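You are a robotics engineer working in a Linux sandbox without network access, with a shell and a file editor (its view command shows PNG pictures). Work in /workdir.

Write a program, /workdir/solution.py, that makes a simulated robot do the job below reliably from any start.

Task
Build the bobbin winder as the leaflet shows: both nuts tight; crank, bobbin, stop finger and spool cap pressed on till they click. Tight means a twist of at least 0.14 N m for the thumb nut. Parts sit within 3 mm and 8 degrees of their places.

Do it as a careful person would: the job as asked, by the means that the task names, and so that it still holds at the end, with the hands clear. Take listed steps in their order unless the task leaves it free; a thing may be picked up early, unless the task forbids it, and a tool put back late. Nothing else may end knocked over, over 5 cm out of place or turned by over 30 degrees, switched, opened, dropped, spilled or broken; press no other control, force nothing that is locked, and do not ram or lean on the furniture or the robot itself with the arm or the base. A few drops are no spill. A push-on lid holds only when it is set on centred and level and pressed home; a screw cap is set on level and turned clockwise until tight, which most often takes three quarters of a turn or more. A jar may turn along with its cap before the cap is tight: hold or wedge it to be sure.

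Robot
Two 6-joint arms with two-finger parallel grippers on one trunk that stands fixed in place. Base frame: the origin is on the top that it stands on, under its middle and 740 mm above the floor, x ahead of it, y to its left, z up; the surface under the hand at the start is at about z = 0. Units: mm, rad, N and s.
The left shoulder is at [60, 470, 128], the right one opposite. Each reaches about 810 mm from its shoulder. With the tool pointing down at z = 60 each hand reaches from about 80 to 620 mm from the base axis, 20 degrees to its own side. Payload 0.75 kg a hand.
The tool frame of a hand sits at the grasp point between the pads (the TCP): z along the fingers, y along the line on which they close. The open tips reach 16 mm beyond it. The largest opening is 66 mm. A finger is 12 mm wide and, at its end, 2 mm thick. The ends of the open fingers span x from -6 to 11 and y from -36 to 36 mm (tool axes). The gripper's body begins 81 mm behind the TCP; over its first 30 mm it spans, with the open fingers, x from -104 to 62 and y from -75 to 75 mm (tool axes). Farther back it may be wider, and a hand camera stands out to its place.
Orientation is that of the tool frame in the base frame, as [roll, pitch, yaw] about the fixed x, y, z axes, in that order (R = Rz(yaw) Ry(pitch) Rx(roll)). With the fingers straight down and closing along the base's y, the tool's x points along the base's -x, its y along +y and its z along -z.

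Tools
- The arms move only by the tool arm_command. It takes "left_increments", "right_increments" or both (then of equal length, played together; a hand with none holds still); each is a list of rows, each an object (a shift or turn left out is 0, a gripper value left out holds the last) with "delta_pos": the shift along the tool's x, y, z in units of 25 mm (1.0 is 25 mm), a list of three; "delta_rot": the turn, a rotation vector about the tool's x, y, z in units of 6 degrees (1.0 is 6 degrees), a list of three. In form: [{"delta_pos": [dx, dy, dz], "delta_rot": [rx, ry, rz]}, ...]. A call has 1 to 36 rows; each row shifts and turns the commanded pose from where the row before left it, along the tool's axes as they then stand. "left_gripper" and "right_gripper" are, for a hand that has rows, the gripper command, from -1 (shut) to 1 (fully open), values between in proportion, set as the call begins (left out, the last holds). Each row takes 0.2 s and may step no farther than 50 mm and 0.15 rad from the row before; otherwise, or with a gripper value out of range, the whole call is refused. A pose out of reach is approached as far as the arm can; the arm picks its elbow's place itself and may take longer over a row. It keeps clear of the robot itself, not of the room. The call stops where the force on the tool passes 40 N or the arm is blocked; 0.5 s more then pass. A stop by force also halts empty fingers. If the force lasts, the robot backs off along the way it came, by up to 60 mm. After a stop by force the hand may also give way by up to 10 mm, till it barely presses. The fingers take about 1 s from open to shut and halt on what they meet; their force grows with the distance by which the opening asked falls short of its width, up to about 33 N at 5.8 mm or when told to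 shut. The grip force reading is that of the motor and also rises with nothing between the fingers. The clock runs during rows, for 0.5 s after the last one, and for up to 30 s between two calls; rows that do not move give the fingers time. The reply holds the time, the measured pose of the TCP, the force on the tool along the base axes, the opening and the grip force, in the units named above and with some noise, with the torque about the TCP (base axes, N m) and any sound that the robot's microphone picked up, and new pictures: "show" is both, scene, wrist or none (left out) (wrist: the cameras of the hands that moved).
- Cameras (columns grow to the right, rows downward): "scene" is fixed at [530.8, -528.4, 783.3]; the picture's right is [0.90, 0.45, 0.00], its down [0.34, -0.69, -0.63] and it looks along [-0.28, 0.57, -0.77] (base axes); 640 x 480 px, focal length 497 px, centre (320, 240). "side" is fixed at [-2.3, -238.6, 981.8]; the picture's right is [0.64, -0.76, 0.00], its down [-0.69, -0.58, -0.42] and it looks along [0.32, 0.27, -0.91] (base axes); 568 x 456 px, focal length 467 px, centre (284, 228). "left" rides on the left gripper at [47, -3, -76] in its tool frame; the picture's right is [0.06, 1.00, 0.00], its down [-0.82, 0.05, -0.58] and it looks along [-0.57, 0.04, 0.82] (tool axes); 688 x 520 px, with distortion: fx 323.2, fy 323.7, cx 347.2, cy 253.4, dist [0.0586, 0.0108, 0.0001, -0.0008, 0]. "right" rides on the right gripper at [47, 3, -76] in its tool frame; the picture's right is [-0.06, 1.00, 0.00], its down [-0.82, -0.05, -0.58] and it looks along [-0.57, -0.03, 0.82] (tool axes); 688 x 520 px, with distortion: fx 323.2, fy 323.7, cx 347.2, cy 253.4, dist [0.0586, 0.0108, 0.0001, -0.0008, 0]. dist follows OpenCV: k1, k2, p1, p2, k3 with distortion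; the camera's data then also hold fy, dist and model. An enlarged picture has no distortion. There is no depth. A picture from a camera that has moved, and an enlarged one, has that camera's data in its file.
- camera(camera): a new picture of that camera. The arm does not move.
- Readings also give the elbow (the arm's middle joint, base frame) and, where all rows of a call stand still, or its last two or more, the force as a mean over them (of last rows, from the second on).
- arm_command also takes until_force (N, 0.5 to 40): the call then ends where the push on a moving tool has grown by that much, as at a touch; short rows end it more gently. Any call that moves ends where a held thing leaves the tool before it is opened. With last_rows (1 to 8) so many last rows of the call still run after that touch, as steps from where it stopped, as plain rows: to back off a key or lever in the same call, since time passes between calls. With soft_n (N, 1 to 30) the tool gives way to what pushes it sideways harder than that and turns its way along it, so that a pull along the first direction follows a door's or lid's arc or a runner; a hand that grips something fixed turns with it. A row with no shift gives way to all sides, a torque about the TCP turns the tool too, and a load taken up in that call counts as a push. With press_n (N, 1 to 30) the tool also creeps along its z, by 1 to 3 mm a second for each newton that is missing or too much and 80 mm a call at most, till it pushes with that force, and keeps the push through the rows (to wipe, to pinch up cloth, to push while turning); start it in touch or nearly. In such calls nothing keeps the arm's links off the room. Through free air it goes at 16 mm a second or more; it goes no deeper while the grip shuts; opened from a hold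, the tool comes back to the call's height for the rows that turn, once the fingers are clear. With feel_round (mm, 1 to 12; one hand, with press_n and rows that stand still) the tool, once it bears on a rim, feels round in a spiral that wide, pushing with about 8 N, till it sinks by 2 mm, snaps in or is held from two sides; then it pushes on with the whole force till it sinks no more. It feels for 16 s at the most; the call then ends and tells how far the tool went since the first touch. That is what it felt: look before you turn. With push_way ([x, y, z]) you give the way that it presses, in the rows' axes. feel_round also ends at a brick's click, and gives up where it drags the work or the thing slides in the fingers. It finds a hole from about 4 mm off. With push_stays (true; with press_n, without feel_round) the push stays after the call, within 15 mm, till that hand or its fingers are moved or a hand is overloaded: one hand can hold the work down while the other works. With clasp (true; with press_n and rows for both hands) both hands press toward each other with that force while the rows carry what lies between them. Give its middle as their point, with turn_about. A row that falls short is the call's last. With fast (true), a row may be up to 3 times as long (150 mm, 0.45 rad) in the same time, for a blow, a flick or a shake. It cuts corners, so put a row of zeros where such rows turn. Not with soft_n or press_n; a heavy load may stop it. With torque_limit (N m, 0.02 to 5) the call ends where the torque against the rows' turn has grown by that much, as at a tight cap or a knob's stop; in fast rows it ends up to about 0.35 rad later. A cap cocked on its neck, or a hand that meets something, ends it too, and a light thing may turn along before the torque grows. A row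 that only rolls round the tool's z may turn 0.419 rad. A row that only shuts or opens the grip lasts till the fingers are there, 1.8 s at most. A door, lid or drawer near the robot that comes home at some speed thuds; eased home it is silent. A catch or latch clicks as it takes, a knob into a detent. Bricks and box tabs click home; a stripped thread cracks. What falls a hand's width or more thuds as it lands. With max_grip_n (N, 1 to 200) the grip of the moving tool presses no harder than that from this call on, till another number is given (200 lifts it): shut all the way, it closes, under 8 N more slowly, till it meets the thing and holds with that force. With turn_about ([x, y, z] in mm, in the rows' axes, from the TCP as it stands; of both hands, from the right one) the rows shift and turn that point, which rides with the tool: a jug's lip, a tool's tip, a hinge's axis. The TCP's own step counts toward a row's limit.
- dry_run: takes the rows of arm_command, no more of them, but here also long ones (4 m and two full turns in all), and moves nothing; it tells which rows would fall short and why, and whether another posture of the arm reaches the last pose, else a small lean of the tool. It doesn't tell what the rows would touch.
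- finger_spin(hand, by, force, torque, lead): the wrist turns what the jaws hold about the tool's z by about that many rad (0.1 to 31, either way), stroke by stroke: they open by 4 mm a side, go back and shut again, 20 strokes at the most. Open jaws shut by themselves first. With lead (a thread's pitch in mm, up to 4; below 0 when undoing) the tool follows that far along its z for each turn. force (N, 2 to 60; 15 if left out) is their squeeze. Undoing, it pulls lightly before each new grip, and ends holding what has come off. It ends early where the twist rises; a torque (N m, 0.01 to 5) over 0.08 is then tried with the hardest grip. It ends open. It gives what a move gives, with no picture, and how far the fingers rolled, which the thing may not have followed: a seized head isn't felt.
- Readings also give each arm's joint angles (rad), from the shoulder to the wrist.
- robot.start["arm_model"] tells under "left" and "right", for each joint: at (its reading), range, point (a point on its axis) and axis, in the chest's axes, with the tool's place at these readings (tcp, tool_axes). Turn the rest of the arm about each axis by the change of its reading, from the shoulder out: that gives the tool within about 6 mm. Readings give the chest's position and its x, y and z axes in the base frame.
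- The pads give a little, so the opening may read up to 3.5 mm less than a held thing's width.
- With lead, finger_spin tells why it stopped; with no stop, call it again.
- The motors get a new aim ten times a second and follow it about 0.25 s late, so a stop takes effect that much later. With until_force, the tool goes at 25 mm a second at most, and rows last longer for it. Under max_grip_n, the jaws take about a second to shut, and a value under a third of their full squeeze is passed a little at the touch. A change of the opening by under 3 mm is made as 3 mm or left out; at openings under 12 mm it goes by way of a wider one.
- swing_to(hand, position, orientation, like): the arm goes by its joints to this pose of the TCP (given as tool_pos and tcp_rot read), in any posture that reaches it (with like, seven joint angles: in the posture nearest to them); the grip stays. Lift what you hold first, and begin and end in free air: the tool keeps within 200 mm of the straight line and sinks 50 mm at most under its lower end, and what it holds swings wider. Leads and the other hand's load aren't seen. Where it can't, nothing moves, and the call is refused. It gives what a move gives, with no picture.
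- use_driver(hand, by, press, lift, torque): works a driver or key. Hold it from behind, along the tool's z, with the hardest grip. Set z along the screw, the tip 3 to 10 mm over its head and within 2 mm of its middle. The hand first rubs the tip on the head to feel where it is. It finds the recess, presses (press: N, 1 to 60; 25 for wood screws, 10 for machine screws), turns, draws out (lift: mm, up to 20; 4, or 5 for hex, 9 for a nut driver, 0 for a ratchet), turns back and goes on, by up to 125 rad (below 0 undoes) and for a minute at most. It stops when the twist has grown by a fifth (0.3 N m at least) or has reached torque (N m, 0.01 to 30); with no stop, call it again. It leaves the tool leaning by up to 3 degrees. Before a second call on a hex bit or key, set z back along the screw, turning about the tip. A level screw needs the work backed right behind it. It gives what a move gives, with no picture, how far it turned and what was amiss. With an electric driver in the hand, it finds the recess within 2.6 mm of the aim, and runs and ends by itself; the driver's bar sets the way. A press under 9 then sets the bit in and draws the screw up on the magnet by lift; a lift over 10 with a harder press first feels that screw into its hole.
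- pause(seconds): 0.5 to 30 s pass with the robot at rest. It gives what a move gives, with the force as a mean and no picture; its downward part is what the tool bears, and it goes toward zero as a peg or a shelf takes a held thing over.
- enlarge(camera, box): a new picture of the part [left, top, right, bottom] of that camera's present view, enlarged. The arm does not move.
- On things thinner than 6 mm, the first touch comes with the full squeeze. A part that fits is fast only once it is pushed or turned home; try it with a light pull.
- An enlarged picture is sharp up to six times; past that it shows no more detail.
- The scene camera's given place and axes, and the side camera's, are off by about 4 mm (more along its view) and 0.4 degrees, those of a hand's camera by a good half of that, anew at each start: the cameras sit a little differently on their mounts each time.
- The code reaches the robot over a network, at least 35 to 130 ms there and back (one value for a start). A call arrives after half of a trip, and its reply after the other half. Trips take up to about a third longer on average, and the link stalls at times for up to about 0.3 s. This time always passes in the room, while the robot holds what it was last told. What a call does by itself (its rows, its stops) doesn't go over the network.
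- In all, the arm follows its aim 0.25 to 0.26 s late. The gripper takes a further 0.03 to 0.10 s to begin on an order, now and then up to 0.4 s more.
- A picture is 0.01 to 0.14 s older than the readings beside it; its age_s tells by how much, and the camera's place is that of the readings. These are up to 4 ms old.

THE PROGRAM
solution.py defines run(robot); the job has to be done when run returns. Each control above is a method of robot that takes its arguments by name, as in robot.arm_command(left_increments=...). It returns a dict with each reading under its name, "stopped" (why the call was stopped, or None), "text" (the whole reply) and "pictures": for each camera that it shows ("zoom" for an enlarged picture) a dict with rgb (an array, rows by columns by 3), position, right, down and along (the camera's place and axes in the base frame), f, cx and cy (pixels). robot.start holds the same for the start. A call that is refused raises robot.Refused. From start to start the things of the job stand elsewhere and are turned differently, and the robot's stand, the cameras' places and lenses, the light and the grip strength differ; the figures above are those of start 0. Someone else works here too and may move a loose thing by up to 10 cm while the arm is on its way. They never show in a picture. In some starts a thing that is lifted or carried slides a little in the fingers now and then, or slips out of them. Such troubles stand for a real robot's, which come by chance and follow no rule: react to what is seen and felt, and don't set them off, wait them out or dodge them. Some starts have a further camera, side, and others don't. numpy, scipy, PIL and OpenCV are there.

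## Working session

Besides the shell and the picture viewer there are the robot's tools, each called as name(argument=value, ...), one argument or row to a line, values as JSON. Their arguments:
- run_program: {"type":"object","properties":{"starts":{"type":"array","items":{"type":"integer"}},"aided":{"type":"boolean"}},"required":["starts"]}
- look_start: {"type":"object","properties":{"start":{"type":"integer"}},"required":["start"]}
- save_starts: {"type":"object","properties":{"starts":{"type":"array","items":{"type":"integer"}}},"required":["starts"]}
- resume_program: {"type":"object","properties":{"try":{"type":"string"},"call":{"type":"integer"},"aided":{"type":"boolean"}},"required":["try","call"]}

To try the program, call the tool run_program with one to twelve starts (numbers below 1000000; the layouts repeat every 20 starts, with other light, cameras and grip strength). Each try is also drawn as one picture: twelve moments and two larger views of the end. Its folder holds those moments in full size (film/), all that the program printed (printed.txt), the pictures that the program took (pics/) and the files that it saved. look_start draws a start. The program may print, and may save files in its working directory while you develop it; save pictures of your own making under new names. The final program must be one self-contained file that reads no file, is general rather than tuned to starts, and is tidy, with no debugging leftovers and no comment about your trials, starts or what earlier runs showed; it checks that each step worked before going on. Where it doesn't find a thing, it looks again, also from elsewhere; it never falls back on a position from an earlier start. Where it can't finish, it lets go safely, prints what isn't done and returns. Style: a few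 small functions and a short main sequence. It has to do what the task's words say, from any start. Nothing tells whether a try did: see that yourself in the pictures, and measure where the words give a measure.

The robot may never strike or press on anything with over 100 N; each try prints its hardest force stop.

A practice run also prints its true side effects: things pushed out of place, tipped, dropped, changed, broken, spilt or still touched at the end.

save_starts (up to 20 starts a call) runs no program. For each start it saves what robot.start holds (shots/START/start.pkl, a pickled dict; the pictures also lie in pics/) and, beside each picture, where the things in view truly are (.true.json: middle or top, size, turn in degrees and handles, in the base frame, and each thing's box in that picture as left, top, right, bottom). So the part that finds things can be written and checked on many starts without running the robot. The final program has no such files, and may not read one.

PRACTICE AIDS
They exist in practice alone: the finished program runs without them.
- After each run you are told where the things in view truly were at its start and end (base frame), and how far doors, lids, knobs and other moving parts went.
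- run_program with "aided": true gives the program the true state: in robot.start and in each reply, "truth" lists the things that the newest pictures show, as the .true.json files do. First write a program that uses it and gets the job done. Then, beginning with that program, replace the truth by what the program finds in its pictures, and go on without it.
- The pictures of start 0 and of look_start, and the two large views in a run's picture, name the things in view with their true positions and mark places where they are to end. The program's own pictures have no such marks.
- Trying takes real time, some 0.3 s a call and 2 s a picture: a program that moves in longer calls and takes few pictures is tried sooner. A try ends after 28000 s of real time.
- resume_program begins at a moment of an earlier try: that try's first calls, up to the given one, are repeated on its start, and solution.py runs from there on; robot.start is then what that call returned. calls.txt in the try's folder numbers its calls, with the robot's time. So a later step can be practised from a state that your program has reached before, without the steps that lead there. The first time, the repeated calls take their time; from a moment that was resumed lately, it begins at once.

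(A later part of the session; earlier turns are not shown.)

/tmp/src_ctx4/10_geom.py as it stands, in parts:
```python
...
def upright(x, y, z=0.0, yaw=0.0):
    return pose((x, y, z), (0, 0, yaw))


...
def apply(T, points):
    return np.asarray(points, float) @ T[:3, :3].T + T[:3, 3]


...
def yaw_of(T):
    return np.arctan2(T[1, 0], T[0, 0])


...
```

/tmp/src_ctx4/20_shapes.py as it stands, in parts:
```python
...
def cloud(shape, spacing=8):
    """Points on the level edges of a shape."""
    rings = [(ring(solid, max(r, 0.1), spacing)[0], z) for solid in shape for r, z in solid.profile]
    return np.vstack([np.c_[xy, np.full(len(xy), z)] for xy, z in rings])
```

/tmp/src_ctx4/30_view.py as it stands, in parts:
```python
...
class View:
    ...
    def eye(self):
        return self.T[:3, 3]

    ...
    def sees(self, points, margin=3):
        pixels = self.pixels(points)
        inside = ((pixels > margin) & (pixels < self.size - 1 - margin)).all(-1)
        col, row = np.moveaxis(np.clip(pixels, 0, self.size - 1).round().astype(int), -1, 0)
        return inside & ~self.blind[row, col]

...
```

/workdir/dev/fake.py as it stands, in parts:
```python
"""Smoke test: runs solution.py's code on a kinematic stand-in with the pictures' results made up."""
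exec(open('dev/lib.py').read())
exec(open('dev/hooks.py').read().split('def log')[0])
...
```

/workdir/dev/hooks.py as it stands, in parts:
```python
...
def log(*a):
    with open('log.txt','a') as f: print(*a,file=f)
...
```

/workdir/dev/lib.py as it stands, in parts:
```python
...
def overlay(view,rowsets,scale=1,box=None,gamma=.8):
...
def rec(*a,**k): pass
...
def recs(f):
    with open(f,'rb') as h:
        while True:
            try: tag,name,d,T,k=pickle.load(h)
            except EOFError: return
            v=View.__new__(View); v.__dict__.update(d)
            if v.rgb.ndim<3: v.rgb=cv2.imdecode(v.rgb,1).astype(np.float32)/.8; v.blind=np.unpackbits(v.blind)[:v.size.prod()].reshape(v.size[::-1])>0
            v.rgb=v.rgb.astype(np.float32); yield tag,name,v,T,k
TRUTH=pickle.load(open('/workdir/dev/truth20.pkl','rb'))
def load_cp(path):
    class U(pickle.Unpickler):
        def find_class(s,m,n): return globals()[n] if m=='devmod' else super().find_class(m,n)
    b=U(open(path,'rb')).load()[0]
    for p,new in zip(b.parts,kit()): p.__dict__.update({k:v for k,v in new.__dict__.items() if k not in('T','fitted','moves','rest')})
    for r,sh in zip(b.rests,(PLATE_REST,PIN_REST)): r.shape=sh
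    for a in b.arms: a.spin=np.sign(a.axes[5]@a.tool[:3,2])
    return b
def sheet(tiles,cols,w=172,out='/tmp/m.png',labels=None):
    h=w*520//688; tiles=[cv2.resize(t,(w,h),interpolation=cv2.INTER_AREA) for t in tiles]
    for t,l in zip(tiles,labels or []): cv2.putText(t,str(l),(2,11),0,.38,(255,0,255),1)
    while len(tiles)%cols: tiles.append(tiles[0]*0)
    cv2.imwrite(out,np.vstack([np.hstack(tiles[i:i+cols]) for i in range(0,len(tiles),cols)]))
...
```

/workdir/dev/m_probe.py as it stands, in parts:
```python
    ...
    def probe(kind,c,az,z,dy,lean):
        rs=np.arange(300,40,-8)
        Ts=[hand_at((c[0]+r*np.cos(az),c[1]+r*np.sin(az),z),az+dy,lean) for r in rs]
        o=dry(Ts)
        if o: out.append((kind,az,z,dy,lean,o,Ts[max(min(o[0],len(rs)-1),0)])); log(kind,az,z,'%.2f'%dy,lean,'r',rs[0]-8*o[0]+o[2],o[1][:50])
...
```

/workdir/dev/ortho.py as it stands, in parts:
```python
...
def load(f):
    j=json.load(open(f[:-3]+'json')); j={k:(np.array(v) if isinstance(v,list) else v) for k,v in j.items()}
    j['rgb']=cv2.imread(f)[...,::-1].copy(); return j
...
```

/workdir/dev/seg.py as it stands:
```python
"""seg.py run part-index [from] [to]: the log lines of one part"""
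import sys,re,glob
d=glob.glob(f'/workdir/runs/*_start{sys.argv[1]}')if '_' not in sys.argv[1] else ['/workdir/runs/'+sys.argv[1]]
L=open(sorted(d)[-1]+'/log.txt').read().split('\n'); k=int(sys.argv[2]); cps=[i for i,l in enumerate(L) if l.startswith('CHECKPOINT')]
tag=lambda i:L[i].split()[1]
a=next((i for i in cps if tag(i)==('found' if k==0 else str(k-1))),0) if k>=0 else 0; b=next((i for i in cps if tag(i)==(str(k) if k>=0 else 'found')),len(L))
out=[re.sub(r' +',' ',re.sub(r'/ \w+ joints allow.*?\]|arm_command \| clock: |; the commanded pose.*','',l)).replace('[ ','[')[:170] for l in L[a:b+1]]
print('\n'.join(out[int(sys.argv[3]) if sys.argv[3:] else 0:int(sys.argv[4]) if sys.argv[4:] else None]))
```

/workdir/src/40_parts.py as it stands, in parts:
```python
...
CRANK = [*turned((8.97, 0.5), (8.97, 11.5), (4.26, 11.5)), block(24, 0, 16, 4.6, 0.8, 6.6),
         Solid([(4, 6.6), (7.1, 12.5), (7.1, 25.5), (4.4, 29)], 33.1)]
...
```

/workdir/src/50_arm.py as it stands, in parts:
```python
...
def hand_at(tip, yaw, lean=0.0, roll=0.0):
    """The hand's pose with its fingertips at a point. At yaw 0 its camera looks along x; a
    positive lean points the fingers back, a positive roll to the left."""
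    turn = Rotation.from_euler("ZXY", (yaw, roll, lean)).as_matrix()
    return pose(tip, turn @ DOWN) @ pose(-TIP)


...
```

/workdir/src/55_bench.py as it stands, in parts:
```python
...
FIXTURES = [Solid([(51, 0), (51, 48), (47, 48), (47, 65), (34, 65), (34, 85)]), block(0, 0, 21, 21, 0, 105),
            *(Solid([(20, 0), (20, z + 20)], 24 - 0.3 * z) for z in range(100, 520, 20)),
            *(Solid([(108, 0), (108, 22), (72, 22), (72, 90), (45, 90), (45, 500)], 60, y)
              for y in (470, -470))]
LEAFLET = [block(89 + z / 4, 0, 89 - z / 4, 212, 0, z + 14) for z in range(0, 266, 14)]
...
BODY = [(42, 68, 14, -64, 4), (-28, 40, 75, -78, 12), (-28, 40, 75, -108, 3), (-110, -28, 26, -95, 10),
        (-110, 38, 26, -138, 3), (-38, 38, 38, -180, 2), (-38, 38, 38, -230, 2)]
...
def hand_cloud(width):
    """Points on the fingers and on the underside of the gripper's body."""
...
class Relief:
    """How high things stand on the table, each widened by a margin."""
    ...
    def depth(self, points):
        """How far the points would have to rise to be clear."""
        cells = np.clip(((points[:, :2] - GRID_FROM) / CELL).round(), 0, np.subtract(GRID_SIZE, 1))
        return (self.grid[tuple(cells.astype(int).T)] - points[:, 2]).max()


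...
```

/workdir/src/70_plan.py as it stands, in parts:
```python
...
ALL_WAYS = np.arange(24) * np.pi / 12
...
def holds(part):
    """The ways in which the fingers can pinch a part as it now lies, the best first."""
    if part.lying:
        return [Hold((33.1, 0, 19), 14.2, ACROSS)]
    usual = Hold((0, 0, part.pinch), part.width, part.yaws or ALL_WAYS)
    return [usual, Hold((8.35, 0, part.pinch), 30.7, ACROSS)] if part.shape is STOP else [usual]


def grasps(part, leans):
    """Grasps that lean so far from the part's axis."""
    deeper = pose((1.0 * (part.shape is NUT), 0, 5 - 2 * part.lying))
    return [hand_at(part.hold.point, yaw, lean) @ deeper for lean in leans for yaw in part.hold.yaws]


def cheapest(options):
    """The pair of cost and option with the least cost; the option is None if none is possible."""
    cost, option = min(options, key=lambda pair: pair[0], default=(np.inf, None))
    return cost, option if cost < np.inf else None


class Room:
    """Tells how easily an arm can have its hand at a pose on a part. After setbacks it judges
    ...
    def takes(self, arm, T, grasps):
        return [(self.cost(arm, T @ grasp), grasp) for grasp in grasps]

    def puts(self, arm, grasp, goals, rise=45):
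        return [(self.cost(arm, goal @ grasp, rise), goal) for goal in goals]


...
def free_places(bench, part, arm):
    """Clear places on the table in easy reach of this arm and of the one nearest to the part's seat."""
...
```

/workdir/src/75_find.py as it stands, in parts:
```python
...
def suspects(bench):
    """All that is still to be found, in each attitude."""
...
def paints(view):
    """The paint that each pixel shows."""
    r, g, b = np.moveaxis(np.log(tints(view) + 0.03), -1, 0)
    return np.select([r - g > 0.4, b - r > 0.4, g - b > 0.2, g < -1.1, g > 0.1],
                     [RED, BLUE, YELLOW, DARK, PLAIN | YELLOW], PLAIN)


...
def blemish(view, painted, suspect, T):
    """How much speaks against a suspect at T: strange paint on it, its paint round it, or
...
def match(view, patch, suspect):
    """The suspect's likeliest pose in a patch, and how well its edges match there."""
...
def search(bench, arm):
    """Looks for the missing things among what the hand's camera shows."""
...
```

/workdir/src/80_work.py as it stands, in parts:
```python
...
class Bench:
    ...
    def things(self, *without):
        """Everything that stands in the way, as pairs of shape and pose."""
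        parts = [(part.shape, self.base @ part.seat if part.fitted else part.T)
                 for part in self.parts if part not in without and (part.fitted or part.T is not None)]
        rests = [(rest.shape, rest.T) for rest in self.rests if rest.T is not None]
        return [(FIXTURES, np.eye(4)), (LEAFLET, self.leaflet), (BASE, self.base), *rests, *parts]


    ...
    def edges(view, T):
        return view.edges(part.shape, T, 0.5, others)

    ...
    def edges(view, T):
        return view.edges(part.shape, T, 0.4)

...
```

```bash
cd /workdir; export OMP_NUM_THREADS=1; cat > /tmp/d50.py <<'E'
exec(open('dev/lib.py').read())
b=load_cp('runs/033_start50/cp_6.pkl'); p=b.parts[7]
print(b.base[:3,3],yaw_of(b.base),p.T[:3,3],b.leaflet[:3,3],yaw_of(b.leaflet))
p.hold=holds(p)[0]; room=Room(b,p)
for arm in b.arms:
    print(arm.side,arm.offsets)
    for lean in(0,-.15,.15,-.3,.3):
        t=room.takes(arm,p.T,grasps(p,[lean])); c,g=cheapest(t)
        seats=[b.base@p.seat@upright(0,0,0,y) for y in ALL_WAYS]
        g=grasps(p,[lean])[0]
        print(lean,'take %.1f'%c,'put',np.array([x[0] for x in room.puts(arm,g,seats,p.lead+30)]))
        print('   depth',np.array([room.reliefs[0].depth(apply(s@g,room.points)) for s in seats]).round(0))
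print(len(free_places(b,p,b.arms[1])))
E
python3 -W ignore /tmp/d50.py
```

```text
[268.46  29.96   0.  ] 0.004700702261444084 [183.46 233.33  -2.79] [536.14  94.66   0.  ] 0.04172094359808811
right [-0.   -0.01 -0.    0.02 -0.01  0.08]
0 take inf put [ inf  inf  inf 3.75 0.73 0.02 0.04 0.06 0.79 3.82  inf  inf  inf  inf  inf 3.97  inf  inf 0.28 0.25 0.93 3.9   inf  inf]
   depth [  5.   5.   5.  -4.  -8.  -8. -26.  -8.  -8.  -4.   5.   5.   5.   5.   5.  -7.  -8.  -8. -26.  -8.  -8.  -7.   5.   5.]
-0.15 take inf put [ inf  inf  inf 3.82 0.75 0.02 0.09 0.16 0.91 3.96  inf  inf  inf  inf  inf  inf  inf  inf  inf  inf  inf 4.38  inf  inf]
   depth [  5.   5.   4.  -5.  -8.  -8. -26.  -8.  -8.  -8.   4.   5.   5.   5.   5.  -3.  -8.  -8. -26.  -8.  -8.  -3.   5.   5.]
0.15 take inf put [ inf  inf  inf  inf  inf  inf  inf  inf  inf 4.38  inf  inf  inf  inf  inf 4.04  inf  inf 0.33 0.34 1.04 4.03  inf  inf]
   depth [  5.   5.   5.  -3.  -8.  -8. -26.  -8.  -8.  -3.   5.   5.   5.   5.   4.  -8.  -8.  -8. -26.  -8.  -8.  -8.   4.   5.]
-0.3 take inf put [ inf  inf  inf 3.92 0.79 0.05 0.18 0.29 1.07 4.12  inf  inf  inf  inf  inf  inf  inf  inf  inf  inf  inf  inf  inf  inf]
   depth [  6.   5.   4.  -7.  -7.  -7. -27.  -7.  -7.  -7.   3.   5.   6.   6.   6.  -2.  -7.  -7. -27.  -7.  -7.  -2.   6.   6.]
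0.3 take inf put [ inf  inf  inf  inf  inf  inf  inf  inf  inf  inf  inf  inf  inf  inf  inf 4.13 1.06  inf 0.4  0.45 1.18 4.18  inf  inf]
   depth [  6.   6.   6.  -2.  -7.  -7. -33.  -7.  -7.  -2.   3.   6.   6.   5.   4.  -7.  -7.  -9. -33.  -7.  -7.  -7.   4.   5.]
left [-0.    0.   -0.    0.    0.01 -0.03]
0 take inf put [ inf  inf  inf 3.89 0.92 0.25 0.27  inf  inf 3.98  inf  inf  inf  inf  inf 3.82 0.8  0.07 0.04 0.02 0.71 3.74  inf  inf]
   depth [  5.   5.   5.  -4.  -8.  -8. -26.  -8.  -8.  -4.   5.   5.   5.   5.   5.  -7.  -8.  -8. -26.  -8.  -8.  -7.   5.   5.]
-0.15 take inf put [ inf  inf  inf 4.04 1.05 0.34 0.33  inf  inf 4.03  inf  inf  inf  inf  inf 3.99 0.95 0.2  0.13 0.05 0.73 3.8   inf  inf]
   depth [  5.   5.   4.  -5.  -8.  -8. -26.  -8.  -8.  -8.   4.   5.   5.   5.   5.  -3.  -8.  -8. -26.  -8.  -8.  -3.   5.   5.]
0.15 take inf put [ inf  inf  inf 4.04 1.05 0.35 0.35 0.33  inf 4.04  inf  inf  inf  inf  inf 3.95 0.91 0.15 0.1  0.04 0.72 3.78  inf  inf]
   depth [  5.   5.   5.  -3.  -8.  -8. -26.  -8.  -8.  -3.   5.   5.   5.   5.   4.  -8.  -8.  -8. -26.  -8.  -8.  -8.   4.   5.]
-0.3 take inf put [ inf  inf  inf 4.18 1.16 0.43 0.39  inf  inf 4.08  inf  inf  inf  inf  inf 4.18 1.14 0.36 0.25 0.11 0.76 3.91  inf  inf]
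   depth [  6.   5.   4.  -7.  -7.  -7. -27.  -7.  -7.  -7.   3.   5.   6.   6.   6.  -2.  -7.  -7. -27.  -7.  -7.  -2.   6.   6.]
0.3 take inf put [ inf  inf  inf 4.2  1.21 0.5  0.45 0.37  inf 4.13  inf  inf  inf  inf  inf 4.07 1.   0.23 0.15 0.06 0.73 3.82  inf  inf]
   depth [  6.   6.   6.  -2.  -7.  -7. -33.  -7.  -7.  -2.   3.   6.   6.   5.   4.  -7.  -7.  -9. -33.  -7.  -7.  -7.   4.   5.]
183
```

```bash
cd /workdir; export OMP_NUM_THREADS=1; cat dev/t_find.py | head -40; cat > /tmp/d53.py <<'E'
exec(open('dev/lib.py').read())
b=load_cp('runs/033_start53/cp_7.pkl'); p=b.parts[8]
print(b.base[:3,3],b.leaflet[:3,3],yaw_of(b.leaflet),[t for t in TRUTH[13] if t['name']=='crank'])
P=np.array([475,-297,8.]); tiles=[]; labels=[]
for i,(tag,name,v,T,k) in enumerate(recs('runs/033_start53/rec.pkl')):
    if tag in('survey','patch') and v.sees(P[None])[0]:
        pts=np.vstack([np.c_[k['patch'],np.zeros(len(k['patch']))]]) if tag=='patch' else P[None]
        tiles.append(overlay(v,[pts,apply(b.leaflet,cloud(LEAFLET[:1]))])); labels.append(f'{i} {tag} {norm(v.eye-P):.0f}')
sheet(tiles[:16],4,300,labels=labels); print(len(tiles))
E
python3 -W ignore /tmp/d53.py
```

```text
exec(open('dev/t_leaf.py').read().split('if __name')[0])
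LOG=[]
def log(*a): LOG.append(' '.join(map(str,a)))
for d in sys.argv[1:]:
    b=load_cp(d+'/cp_cal.pkl'); s=int(d.split('start')[1]); tr=TRUTH[s%20]; t0=time.time(); V=calviews(d)
    b.leaflet=b.base@find_leaflet(V[:7])[0]; del V
    n=0; views=0; LOG.clear(); t0=time.time()
    class A:
        side='x'
        def look(s): return group[0]
        def zoom(s,v,p):
            global n; n+=1; p=p.reshape(-1,4,3).mean(1)
            ok=[z for z in group[1:] if z.sees(p,0).mean()>.9*v.sees(p,0).mean()]
            return max(ok+[v],key=lambda z:z.f[0])
    group=[]
    import itertools
    for tag,name,v,T,k in itertools.chain(recs(d+'/rec.pkl'),[('survey',0,0,0,0)]):
        if tag=='survey':
            if group: search(b,A()); views+=1
            group=[]
        if not suspects(b): break
        group.append(v)
    err={}
    for p in b.parts:
        if p.T is not None:
            c=apply(p.T,p.points); c=(c.min(0)+c.max(0))/2; err[p.name]=round(min(norm(np.subtract(t['centre'][:2],c[:2])) for t in tr if t['name']==p.name))
    print(s,'views',views,'zooms',n,'%.0fs'%(time.time()-t0),'missing',{x.thing.name for x in suspects(b)},'far',{k:v for k,v in err.items() if v>7},'weak',[l.split('[')[0][8:] for l in LOG if float(l.split('[')[0].split()[-1])<.57],flush=True)
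    pickle.dump([p.T for p in b.parts],open(d+'/found.pkl','wb'))
[211.31 -28.98   0.  ] [484.38 -20.67   0.  ] 0.0016882255215371273 [{'name': 'crank', 'centre': [475.0, -297.0, 8.0], 'size': [49.0, 18.0, 29.0], 'yaw': 18.0, 'tilt': 87, 'foot_top_z': [-3.0, 20.0], 'box': [189, 215, 210, 224]}]
16
```

View /tmp/m.png

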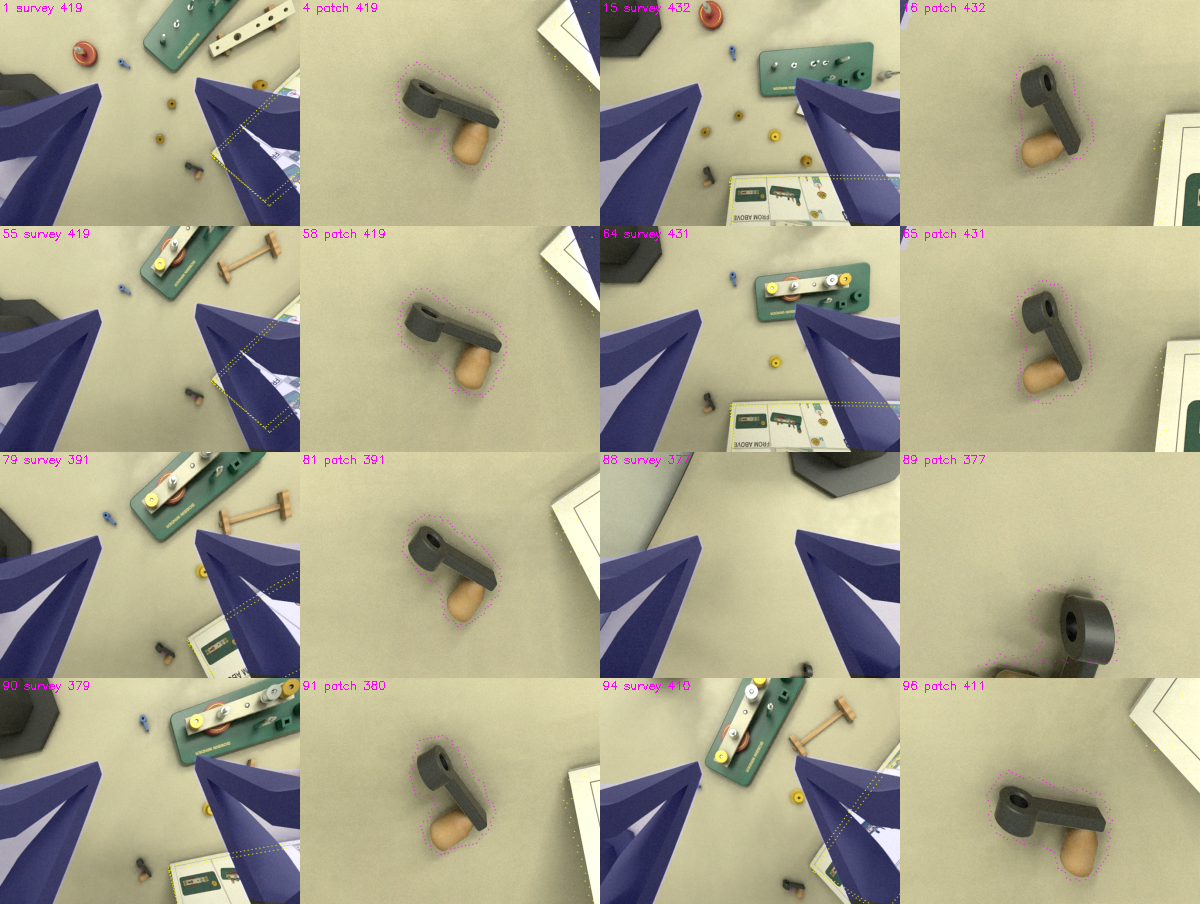

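```bash
cd /workdir; export OMP_NUM_THREADS=1; cat > /tmp/d53.py <<'E'
exec(open('dev/lib.py').read())
b=load_cp('runs/033_start53/cp_7.pkl'); p=b.parts[8]
P=np.array([475,-297,8.]); tiles=[]; labels=[]
for i,(tag,name,v,T,k) in enumerate(recs('runs/033_start53/rec.pkl')):
    if tag=='survey': wide=v
    if tag=='patch' and v.sees(P[None])[0]:
        best=max(((match(v,k['patch'],s),s) for s in suspects(b)),key=lambda x:x[0][1]); (T,sc),s=best
        print(i,'%.2f'%sc,'blemish %.2f'%blemish(wide,paints(wide),s,T),T[:3,3],Relief(b.things(),0).depth(apply(T,cloud(s.shape)).mean(0)[None]))
        tiles.append(overlay(v,[v.edges(CRANK,T,.7)])); labels.append(f'{i} {sc:.2f}')
sheet(tiles[:8],4,344,labels=labels); print(len(tiles))
E
python3 -W ignore /tmp/d53.py
```

```text
4 0.46 blemish 0.00 [ 455.64 -286.58    7.29] -6.120796919716366
16 0.45 blemish 0.00 [ 455.06 -286.3     6.52] -5.340602496118069
58 0.46 blemish 0.00 [ 455.42 -286.31    7.41] -6.238961356841921
65 0.46 blemish 0.00 [ 455.09 -286.23    6.72] -5.55063749073568
81 0.45 blemish 0.00 [ 455.87 -286.91    6.85] -5.677703923983426
89 0.58 blemish 1.15 [ 454.64 -284.62    8.29] -6.984218818318881
91 0.50 blemish 0.00 [ 455.47 -286.04    7.15] -5.980455648144074
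96 0.40 blemish 0.00 [ 455.38 -287.36    7.08] -5.919836779695149
8
```

View /tmp/m.png

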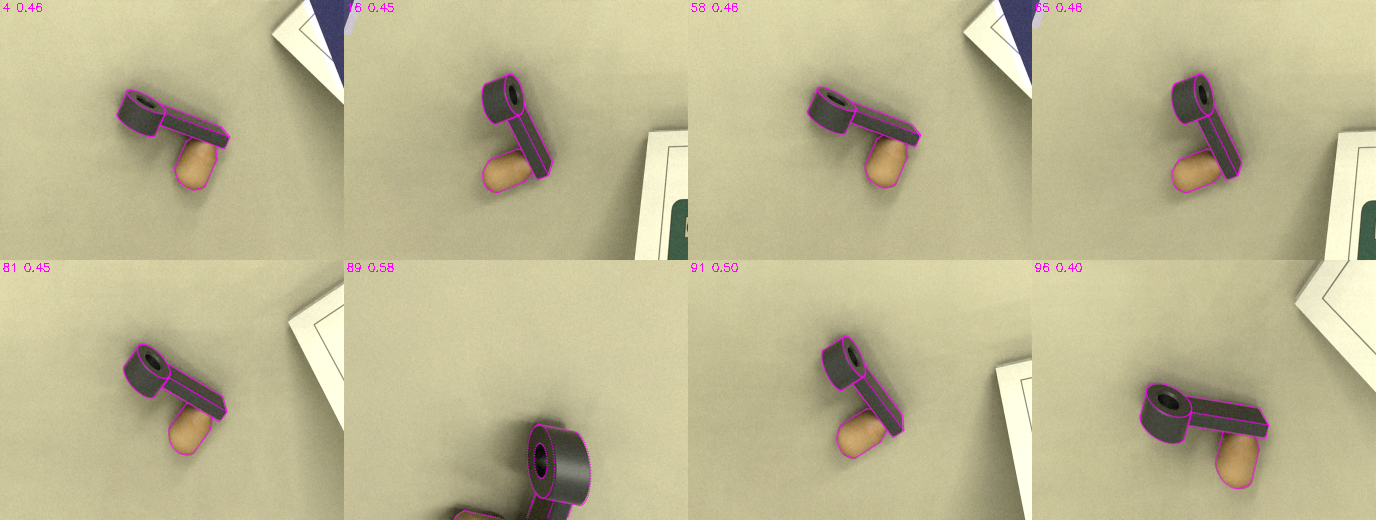

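```bash
cd /workdir; cat > dev/stats.py <<'E'
import sys,re,glob,numpy as np,collections
np.set_printoptions(precision=2,suppress=True,linewidth=200)
S=collections.defaultdict(lambda:collections.defaultdict(list))
for pat in sys.argv[1:]:
  for f in glob.glob(f'/workdir/runs/{pat}_*/log.txt'):
    name=None
    for l in open(f):
        w=l.split()
        if not w: continue
        if w[0]=='PLAN': name=re.match(r'PLAN (.*?) (left|right)',l)[1]
        m=re.search(r'\[([^\]]*)\]',l)
        if w[0] in('seen','grasp','inspect','held','base') and name:
            v=np.array(m[1].split(),float); rest=[float(x) for x in re.findall(r'-?\d+\.\d+',l[m.end():].split('pinch')[0])]
            S[w[0]][name].append(np.r_[v,rest])
q=lambda a:np.percentile(a,[0,10,50,90,100])
for n in S['seen']:
    a,g,i,h=(np.array(S[k][n]) for k in('seen','grasp','inspect','held'))
    print('%-13s'%n,len(a),'seen',q(a[:,6])[:3],q(a[:,7])[:3],'gz',q(g[:,2]).round(1),'gxy %.1f'%np.hypot(*g[:,:2].T).max(),'w',q(g[:,6])[::2].round(1),'insp',q(i[:,6])[:3],q(i[:,7])[:3])
E
python3 dev/stats.py 031 033; grep -B3 -h "missed" runs/03[13]*/log.txt | grep "grasp\|missed" | cut -c1-150
```

```text
drive wheel   17 seen [0.04 0.79 0.83] [0.09 0.75 0.79] gz [-1.1 -0.8  0.1  0.6  0.7] gxy 1.9 w [12.5 12.8 12.9] insp [0.87 0.88 0.88] [0.77 0.79 0.8 ]
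idler hub     22 seen [0.76 0.78 0.8 ] [0.67 0.68 0.74] gz [-3.6 -2.6  0.   0.6  0.9] gxy 2.9 w [20.3 20.6 27.7] insp [0.83 0.85 0.86] [0.75 0.79 0.82]
rubber tyre   16 seen [0.72 0.72 0.73] [0.65 0.66 0.71] gz [-2.5 -1.9  0.1  0.9  1.5] gxy 3.2 w [31.1 31.5 31.8] insp [0.68 0.72 0.81] [0.45 0.63 0.79]
spindle       17 seen [0.4  0.48 0.56] [0.67 0.68 0.75] gz [-1.8 -1.5 -0.2  0.8  1. ] gxy 3.7 w [16.3 16.6 16.8] insp [0.62 0.62 0.64] [0.81 0.81 0.84]
bridge plate  16 seen [0.8  0.84 0.93] [0.86 0.88 0.89] gz [-5.  -2.2 -0.5  0.4  0.8] gxy 3.7 w [27.  27.1 27.3] insp [0.8  0.81 0.85] [0.84 0.86 0.89]
thumb nut     46 seen [0.12 0.82 0.84] [0.38 0.76 0.8 ] gz [-2.1 -1.3 -0.1  0.7  1.4] gxy 2.5 w [20.3 20.6 20.9] insp [0.76 0.8  0.83] [0.77 0.81 0.84]
bobbin        20 seen [0.6  0.64 0.7 ] [0.75 0.76 0.8 ] gz [1.  1.2 1.5 2.5 6.5] gxy 3.4 w [18.9 19.2 19.5] insp [0.34 0.61 0.66] [0.45 0.8  0.84]
crank         30 seen [0.   0.61 0.65] [0.   0.61 0.69] gz [ -1.3  -0.3   0.8 168.3 278. ] gxy 256.1 w [ 0.  13.2 16.8] insp [0.59 0.62 0.68] [0.61 0.61 0.66]
stop finger   10 seen [0.74 0.77 0.79] [0.75 0.78 0.79] gz [-0.8 -0.4  0.2  0.9  0.9] gxy 1.4 w [12.7 12.8 29.9] insp [0.45 0.58 0.79] [0.61 0.69 0.76]
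thread guide  9 seen [0.67 0.68 0.71] [0.79 0.79 0.88] gz [-2.3 -1.5 -0.4  0.4  0.4] gxy 2.6 w [4.8 4.8 5. ] insp [0.42 0.59 0.67] [0.69 0.8  0.86]
spool pin     9 seen [0.55 0.58 0.65] [0.72 0.77 0.8 ] gz [-1.3 -1.2  0.5  1.4  1.9] gxy 2.1 w [4.6 4.6 4.8] insp [0.37 0.48 0.71] [0.8  0.82 0.84]
felt pad      9 seen [0.89 0.89 0.9 ] [0.83 0.83 0.85] gz [-1.4 -0.4  0.1  0.6  0.7] gxy 2.6 w [32.7 32.8 33.6] insp [0.82 0.87 0.89] [0.83 0.83 0.85]
thread spool  9 seen [0.76 0.77 0.82] [0.73 0.75 0.78] gz [-0.2  0.   0.3  0.7  0.7] gxy 2.2 w [28.1 28.4 28.8] insp [0.88 0.91 0.94] [0.76 0.76 0.78]
spool cap     9 seen [0.71 0.73 0.8 ] [0.76 0.77 0.78] gz [-0.9 -0.5  0.1  1.   1.2] gxy 2.0 w [17.7 17.8 18.1] insp [0.7  0.74 0.8 ] [0.79 0.81 0.83]
  grasp [-1.8   1.11 -2.35 -0.16  0.03  0.39] width 27.2
TROUBLE 135 the fingers missed the idler hub (array([381.88, -47.83,   1.52]), 27.2)
  grasp [-60.86  41.91 151.27  -3.86  52.45  49.23] width 0.0
TROUBLE 725 the fingers missed the crank (array([  24.92, -213.49,  157.69]), 0.0)
  grasp [-19.21 255.41 245.16 -50.9  -81.8   29.16] width 0.0
TROUBLE 751 the fingers missed the crank (array([ 87.89,   4.91, 263.7 ]), 0.0)
  grasp [-105.15   12.98  277.97   22.28  -64.24   -4.5 ] width 0.0
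TROUBLE 835 the fingers missed the crank (array([   5.8 , -238.07,  299.14]), 0.0)
  grasp [-152.96    0.2   208.16   48.97   29.13   10.45] width 0.0
TROUBLE 861 the fingers missed the crank (array([ -53.22, -243.54,  213.4 ]), 0.0)
  grasp [-1.12  1.64 -2.58  0.13 -0.16 -0.19] width 27.0
TROUBLE 140 the fingers missed the idler hub (array([429.49, 128.14,   4.04]), 27.0)
  grasp [-2.2   1.87 -2.33  0.6   1.16  0.52] width 27.0
TROUBLE 156 the fingers missed the idler hub (array([428.86, 127.94,   4.54]), 27.0)
  grasp [-2.36  1.   -2.8   0.75  0.24 -0.27] width 27.7
TROUBLE 138 the fingers missed the idler hub (array([439.96,  55.37,   2.07]), 27.7)
  grasp [-1.51  0.54 -3.65  0.37  0.78  0.05] width 27.7
TROUBLE 158 the fingers missed the idler hub (array([439.31,  53.24,   1.34]), 27.7)
```

```bash
cd /workdir; for f in runs/03[13]*/log.txt; do awk -v f=$f '/^PLAN/{p=$2" "$3} /inspect/{ if ($NF<0.62 || $(NF-2)<0.5) print f,p,$0}' $f; done | sed 's/  */ /g' | cut -c1-170; grep -h "  base" runs/03[13]*/log.txt | awk '{print $NF}' | sort | uniq -c | head -12 | tr '\n' ' '
```

```text
runs/031_start44/log.txt crank right inspect 890 [-0.77 0.03 0.57 -1.01 0.13 0.06] score 0.69 share 0.61
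runs/031_start44/log.txt crank right inspect 909 [-0.74 0.08 -1.42 -0.68 0.27 0.09] score 0.69 share 0.61
runs/031_start44/log.txt stop finger inspect 942 [-0.39 0.16 2.67 2.82 -2.93 11.77] score 0.45 share 0.79
runs/031_start44/log.txt stop finger inspect 959 [-0.32 -0.11 1.13 -0.04 -0.33 -3.48] score 0.55 share 0.61
runs/033_start51/log.txt rubber tyre inspect 199 [ 0.07 0.86 7.39 -1.06 0.1 0. ] score 0.71 share 0.45
runs/033_start51/log.txt bobbin left inspect 861 [ 0.24 0.2 13.9 0.03 0.44 -0. ] score 0.34 share 0.45
runs/033_start54/log.txt thread guide inspect 916 [-0.25 -0.09 -3.2 -0.16 -0.06 10.99] score 0.42 share 0.69
runs/033_start54/log.txt spool pin inspect 948 [-0.18 0.21 1.1 -1.07 1.52 -0. ] score 0.37 share 0.86
runs/033_start55/log.txt rubber tyre inspect 213 [ 0.1 -0.15 4.7 -2.53 -0.32 -0. ] score 0.83 share 0.61
runs/033_start55/log.txt crank right inspect 892 [-0.57 -0.01 -1.22 -0.7 -1.39 0.96] score 0.69 share 0.61
      1 0.60       1 0.62       7 0.63       7 0.64       5 0.65       9 0.66      21 0.67      24 0.68      30 0.69      51 0.70      76 0.71      67 0.72 
```

```bash
cd /workdir; python3 dev/seg.py 51 2; python3 - <<'E'
import cv2,numpy as np
fs=['runs/033_start51/0199_insp.jpg','runs/033_start55/0213_insp.jpg','runs/033_start54/0916_insp.jpg','runs/033_start54/0948_insp.jpg','runs/033_start51/0861_insp.jpg','runs/031_start44/0942_insp.jpg']
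t=[cv2.resize(cv2.imread(f),(458,346)) for f in fs]
cv2.imwrite('/tmp/m.png',np.vstack([np.hstack(t[:3]),np.hstack(t[3:])]))
E
```

```text
CHECKPOINT 1 167 clock 286.7 10:00:10 cpu 77
PLAN rubber tyre left 167 seated yaw 285 270 lean -0
 seen 172 [0.34 -2.4 0.52 -0.48 -0.01 0. ] score 0.75 share 0.72
 grasp [-0.01 -0.39 -0.64 -0.16 0.36 0.04] width 31.6
 held 184 [0.5 -0.02 0.11 0.05 -0.28 0. ] tilt 0.6 share 0.78 0.78 pinch [3.62 -0.05 10.66]
 base 185 [-0.08 -0.19 -0.38 -0.44 0.04 -0.17] share 0.79
 mate idler hub [0.07 0.01 0.01] share 0.86
 engage True 190 [0. -0.13 -2.87 -0.04 0.32 0.55] F [-1.6 4.5 7.1] w 31.6
 down lead 11.4 191 [-0.58 -0.99 -8.42 -0.33 -0.08 -0.23] F [-0.1 -1.5 10.2] w 31.9
 base 198 [-0.31 -0.01 0.66 -0.39 -0.21 0.18] share 0.75
 inspect 199 [0.07 0.86 7.39 -1.06 0.1 0. ] score 0.71 share 0.45
 press z 36.5 [-2.2 6.6 2.9] [-0.85 1.02 8.54 1.03 -4.82 -2.61] 24.8
 press z 34.7 [-0.5 2.2 3.3] [-0.73 1.95 3.93 1.73 -0.36 -2.86] 24.5
 press z 32.0 [0.1 -0.3 2.6] [-0.88 4.22 1.14 1.72 -0.02 -3.06] 24.5
 press z 30.2 [0.9 -2.6 7. ] [-1.09 2.64 0.56 2.06 0.49 -3.44] 24.5
 press z 30.2 [-0.3 1.2 7.6] [-1.04 0.67 -1.52 2.04 0.62 -3.37] 24.5
 press z 30.2 [2. -6.8 12.6] [-0.51 -3.15 -0.43 0.6 -3.09 -2.21] 24.5
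 base 216 [-0.03 -0.09 0.59 -0.4 -0.25 0.02] share 0.78
 inspect 217 [-0.2 0.43 0.97 -0.25 0.24 0. ] score 0.82 share 0.80
CHECKPOINT 2 217 clock 348.1 10:01:43 cpu 80
```

View /tmp/m.png

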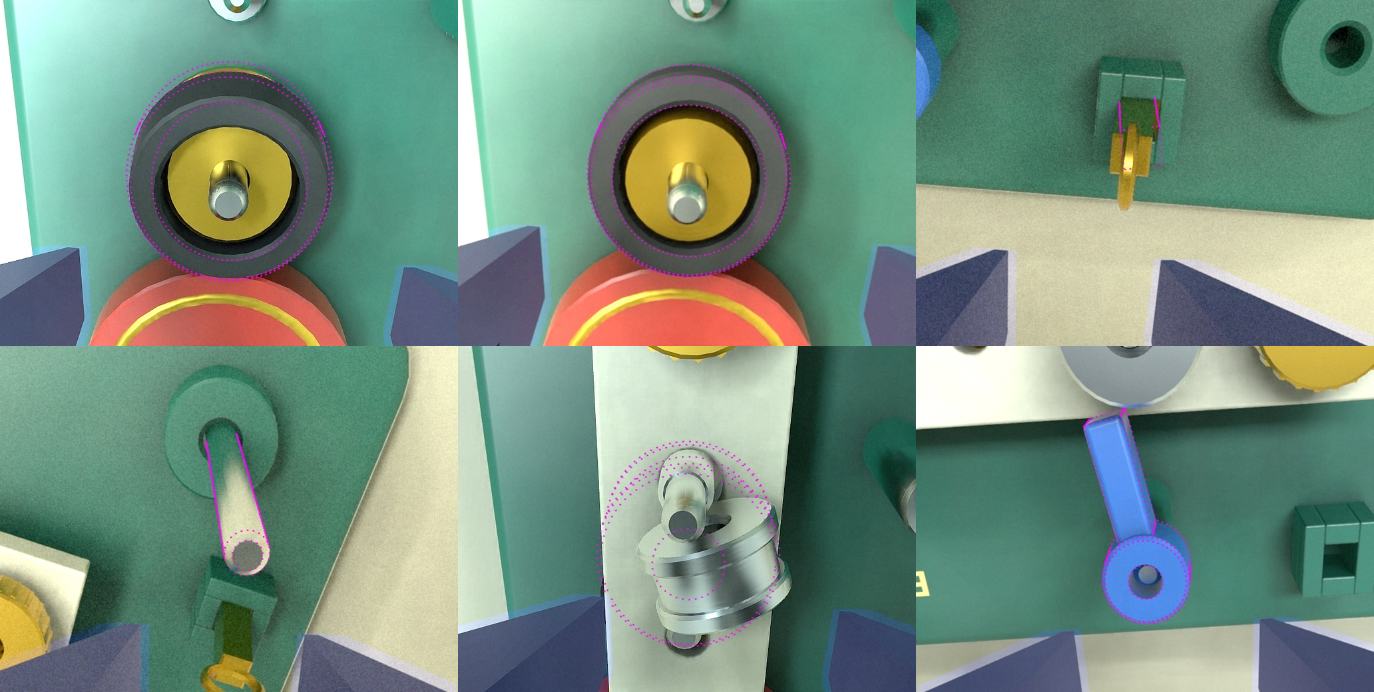

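```bash
cd /workdir; python3 - <<'E'
import re,glob,numpy as np,collections
np.set_printoptions(precision=1,suppress=True,linewidth=200)
D=collections.defaultdict(list)
for f in sorted(glob.glob('runs/03[13]*/log.txt')):
    for l in open(f):
        if l.startswith('PLAN'): name=re.match(r'PLAN (.*?) (left|right)',l)[1]
        w=l.split()
        if w and w[0]=='engage' and w[1]=='False': print(f[5:16],name,re.sub(' +',' ',l.strip()))
        if w and w[0]=='down':
            a,F=(np.array(x.split(),float) for x in re.findall(r'\[([^\]]*)\]',l)); D[name].append([np.hypot(*a[:2]),a[2]+float(w[2]),F[2]])
for n,v in D.items():
    v=np.array(v); print('%-13s'%n,'xy',np.sort(v[:,0])[-4:],'z',np.percentile(v[:,1],[0,50,90,100]),'F',np.percentile(v[:,2],[0,50,100]))
E
```

```text
031_start41 drive wheel engage False 118 [-1.48 -2.42 0.85 -0.5 -0.01 0.5 ] F [-3.1 -8.3 6.9] w 12.8
031_start44 crank engage False 871 [-0.38 -0.37 -0.82 -0.09 0.26 0.27] F [ 0. -4.9 9. ] w 16.8
031_start44 thread guide engage False 987 [-0.87 0.34 -0.1 0.53 0.46 0.41] F [-3.2 7.1 9.9] w 4.9
033_start46 bobbin engage False 653 [-0.19 0.86 -0.69 0.59 -0.17 -0.38] F [-0.9 2.9 10.5] w 19.4
033_start46 bobbin engage False 665 [-0.62 1.38 -0.49 0.59 -0.03 -0.38] F [-0.2 2.6 7.3] w 19.4
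033_start49 spindle engage False 287 [-1.08 0.42 -2.1 0.12 -0.15 0.25] F [-1.5 8.9 3.8] w 16.6
033_start49 felt pad engage False 1147 [-0.87 0.15 0.13 0.05 -0.26 0.04] F [-1.9 7. 3.6] w 32.7
033_start50 idler hub engage False 142 [-0.06 -0.82 -2.54 -0.27 0.25 -0.02] F [-3.1 5.9 2. ] w 20.7
033_start54 thread guide engage False 878 [-0.9 -0.4 -1.03 0.08 0.43 0.01] F [-3.8 7.5 8.5] w 4.9
033_start54 thread guide engage False 892 [-0.65 0.65 -0.8 0.58 0.07 -0.22] F [-0.5 3.7 12. ] w 4.9
033_start54 thread guide engage False 906 [-0.57 0.21 -0.51 0.54 0.15 -0.37] F [ 0. 2.9 11.3] w 4.9
033_start55 spindle engage False 261 [-0.3 0.13 -2.12 -0.2 0.07 0.41] F [0.2 2.1 4.8] w 16.8
033_start55 spindle engage False 280 [-0.32 0.52 -2.31 0.09 0.18 0.45] F [0.3 1.7 5.2] w 16.8
033_start55 thread guide engage False 966 [ 0.28 0.65 -2.33 0.24 0.11 0.13] F [0.4 2.6 5.8] w 4.8
033_start55 thread guide engage False 981 [ 0.16 0.58 -1.57 0.34 0.24 0.22] F [0.6 0.3 6.5] w 4.8
033_start55 thread guide engage False 997 [-0.03 0.89 -1.33 0.13 0.08 0.22] F [0.8 0. 6. ] w 4.8
drive wheel   xy [0.8 0.8 0.8 1.1] z [0.2 0.8 1.  3.5] F [ 6.9 12.1 20. ]
idler hub     xy [1.  1.  1.3 1.4] z [-1.6 -0.9  1.   1.8] F [-1.   8.6 15.5]
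rubber tyre   xy [0.9 1.  1.1 1.2] z [-0.7  1.   3.2  3.7] F [ 0.9  8.1 11.4]
spindle       xy [0.6 0.7 0.9 1.1] z [-1.2 -0.2  0.5  7.7] F [ 3.5  9.8 18. ]
bridge plate  xy [0.9 1.  1.  1.2] z [-0.4  0.4  2.3  3.1] F [ 3.3 10.3 17.8]
bobbin        xy [1.2 1.3 1.3 5.7] z [-1.3  0.5  0.8  1.2] F [ 0.8  7.1 22. ]
crank         xy [0.9 1.  1.  1. ] z [0.1 1.1 1.7 1.8] F [ 5.5 10.2 16.2]
stop finger   xy [0.6 0.7 0.7 0.9] z [1.5 2.  2.3 2.5] F [ 0.9 12.2 17.4]
thread guide  xy [0.6 0.6 0.7 1.1] z [-0.5  0.1  1.8  3.3] F [-3.2 10.2 16.2]
spool pin     xy [0.6 0.7 0.9 1.2] z [-0.4 -0.1  0.3  0.4] F [ 0.4  8.4 13.8]
felt pad      xy [1.2 1.2 1.3 1.4] z [-1.4 -0.2  0.3  0.4] F [ 3.3  6.6 10.4]
thread spool  xy [1.3 2.  2.3 2.3] z [-0.7 -0.   0.5  0.9] F [ 3.3 11.2 13.3]
spool cap     xy [1.  1.3 1.8 2.2] z [1.  1.4 1.8 1.9] F [ 1.2  4.4 15.1]
```

```bash
cd /workdir; export OMP_NUM_THREADS=1; cat > /tmp/ko.py <<'E'
exec(open('dev/lib.py').read())
import itertools
o=pickle.load(open('runs/036_start1/probe.pkl','rb'))
def at(x):
    kind,az,z,dy,lean,(row,why,short),T=x; r=300-8*row+short; c=(60,-470) if kind=='shoulder' else (0,0)
    return hand_at((c[0]+r*np.cos(az),c[1]+r*np.sin(az),z),az+dy,lean)
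B=np.array([(x,y,z) for back,front,half,z,count in BODY[1:] for x in np.linspace(back,front,count) for y in np.linspace(-half,half,2*count)])
S=[x for x in o if x[0]=='shoulder' and 'body' in x[5][1]]
H=np.array([(x,y,z) for x,y,z in [(40,75,-85),(40,-75,-85),(-28,75,-85),(-28,-75,-85),(40,0,-85),(-110,0,-95),(-110,0,-138),(38,0,-138),(38,0,-180),(0,75,-85),(0,-75,-85)]])
for P in B,H:
  for zc in(90,100,110,120):
    d=np.array([norm(apply(at(x),P)-(60,-470,zc),axis=1).min() for x in S]); print(zc,np.percentile(d,[0,10,50,90,100]))
for k,g in itertools.groupby(S,key=lambda x:(x[1],x[2],x[4])): print(k,np.array([norm(apply(at(x),H)-(60,-470,105),axis=1).min() for x in g]).round())
S=[x for x in o if x[0]=='post' and 'body' in x[5][1]]
for m in(0,4,8,12):
    R=Relief([(FIXTURES,np.eye(4))],m); print(m,sum(R.depth(apply(at(x),hand_cloud(30)))>0 for x in S),len(S))
E
python3 -W ignore /tmp/ko.py
```

```text
90 [ 63.86  84.36 103.8  125.05 141.17]
100 [ 60.45  82.96 101.92 117.42 140.86]
110 [ 58.56  83.    99.93 115.34 141.26]
120 [ 58.36  75.14  96.98 114.92 142.36]
90 [ 84.14  93.63 105.63 132.6  147.1 ]
100 [ 82.79  90.89 103.83 128.06 146.45]
110 [ 82.65  88.88 101.58 123.62 146.49]
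120 [ 81.93  87.98 101.34 122.95 147.2 ]
(0.5, 5, 0) [ 89. 104. 103.  97.  96.  97. 101.  99. 103. 103.  84.]
(1.3, 5, 0) [ 85.  87.  92.  84. 100.  95.  97.  83.  93.  88.  86.]
(-0.2, 5, 0) [ 83.  99. 101.  96. 104. 100.  96.  92. 102. 101.  91.]
(0.5, 35, 0) [ 92. 102. 103.  92.  92.  93.  97.  95. 103. 101.  88.]
(0.5, 70, 0) [104. 101. 106.  97. 104. 107. 107.  98. 106. 100. 102.]
(0.5, 120, 0) [126. 117. 117. 116. 123. 117. 124. 116. 117. 117. 126.]
(0.5, 5, 0.3) [119.  98. 103. 102. 108. 108. 113. 106. 103. 110. 124.]
(0.5, 5, -0.3) [ 94. 113. 103.  96.  97. 129.  98.  95. 103. 109.  88.]
(0.5, 5, 0.75) [118. 104. 122. 142. 144. 146. 127. 108. 124.]
(0.5, 5, -0.75) [132. 133. 113. 123. 119. 107. 129. 126.]
0 39 49
4 43 49
8 47 49
12 49 49
```

```bash
cd /workdir; cat dev/ed.py; python3 - <<'E'
import json,glob
f=sorted(glob.glob('shots/0/pics/*.true.json')); 
for x in f[:1]:
    d=json.load(open(x)); print(json.dumps(d)[:1500])
import pickle
T=pickle.load(open('dev/truth20.pkl','rb')); print([t['name'] for t in T[0]]); print([t for t in T[0] if 'base' in t['name']])
E
grep -h "not where" runs/0[23]*/log.txt | cut -c1-120
```

```text
def sub(f,a,b,n=1):
    f='/workdir/src/'+next(x for x in __import__('os').listdir('/workdir/src') if x.startswith(f)) if '/' not in f else f
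    s=open(f).read(); assert s.count(a)==n or n==0,(f,a,s.count(a)); open(f,'w').write(s.replace(a,b))
def between(f,a,b,new):
    f='/workdir/src/'+next(x for x in __import__('os').listdir('/workdir/src') if x.startswith(f))
    s=open(f).read(); i=s.index(a); j=s.index(b,i+1) if b else len(s); open(f,'w').write(s[:i]+new+s[j:])
{"time_s": 0.0, "things": [{"name": "drive wheel", "centre": [409.0, -213.0, 24.0], "size": [54.0, 54.0, 48.0], "yaw": -56.0, "tilt": 0, "foot_top_z": [0.0, 48.0]}, {"name": "idler hub", "centre": [338.0, 364.0, 7.0], "size": [29.0, 29.0, 14.0], "yaw": 83.0, "tilt": 0, "foot_top_z": [0.0, 14.0], "box": [591, 86, 641, 128]}, {"name": "rubber tyre", "centre": [362.0, 229.0, 5.0], "size": [32.0, 32.0, 9.0], "yaw": -157.0, "tilt": 0, "foot_top_z": [0.0, 9.0], "box": [421, 114, 462, 157]}, {"name": "spindle", "centre": [430.0, 352.0, 23.0], "size": [18.0, 18.0, 45.0], "yaw": 24.0, "tilt": 0, "foot_top_z": [0.0, 45.0], "box": [537, 200, 573, 227]}, {"name": "bridge plate", "centre": [338.0, -53.0, 16.0], "size": [170.0, 28.0, 8.0], "yaw": -100.0, "tilt": 0, "foot_top_z": [12.0, 20.0], "box": [-37, 35, 196, 137]}, {"name": "spool pin", "centre": [296.0, 150.0, 49.0], "size": [6.0, 6.0, 82.0], "yaw": -89.0, "tilt": 0, "foot_top_z": [8.0, 90.0], "box": [350, 30, 370, 53]}, {"name": "felt pad", "centre": [294.0, 254.0, 20.0], "size": [34.0, 34.0, 4.0], "yaw": -89.0, "tilt": 0, "foot_top_z": [18.0, 22.0], "box": [481, 5, 538, 71]}, {"name": "thread spool", "centre": [203.0, 394.0, 26.0], "size": [30.0, 30.0, 52.0], "yaw": -97.0, "tilt": 0, "foot_top_z": [0.0, 52.0]}, {"name": "thread guide", "centre": [295.0, 202.0, 32.0], "size": [6.0, 14.0, 48.0], "yaw": -89.0, "tilt": 0, "foot_top_z": [8.0, 56.0], "box": [426, 29, 449, 56]}, {"name": "thumb nut", "centre":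 [481.0, -251.0, 7.0], "size
['drive wheel', 'idler hub', 'rubber tyre', 'spindle', 'bridge plate', 'spool pin', 'felt pad', 'thread spool', 'thread guide', 'thumb nut', 'thumb nut', 'crank', 'bobbin', 'stop finger', 'spool cap', 'pin rest']
[]
TROUBLE the thread spool is not where it was
TROUBLE 767 the crank is not where it was (array([ 100.82, -389.7 ,  644.55]), 25.0)
TROUBLE 95 the drive wheel is not where it was (array([ 280.06, -410.42,   61.57]), 25.5)
TROUBLE 804 the crank is not where it was (array([ 340.65, -235.83,   33.8 ]), 24.4)
TROUBLE 446 the thumb nut is not where it was (array([ 362.64, -231.27,   39.01]), 33.3)
```

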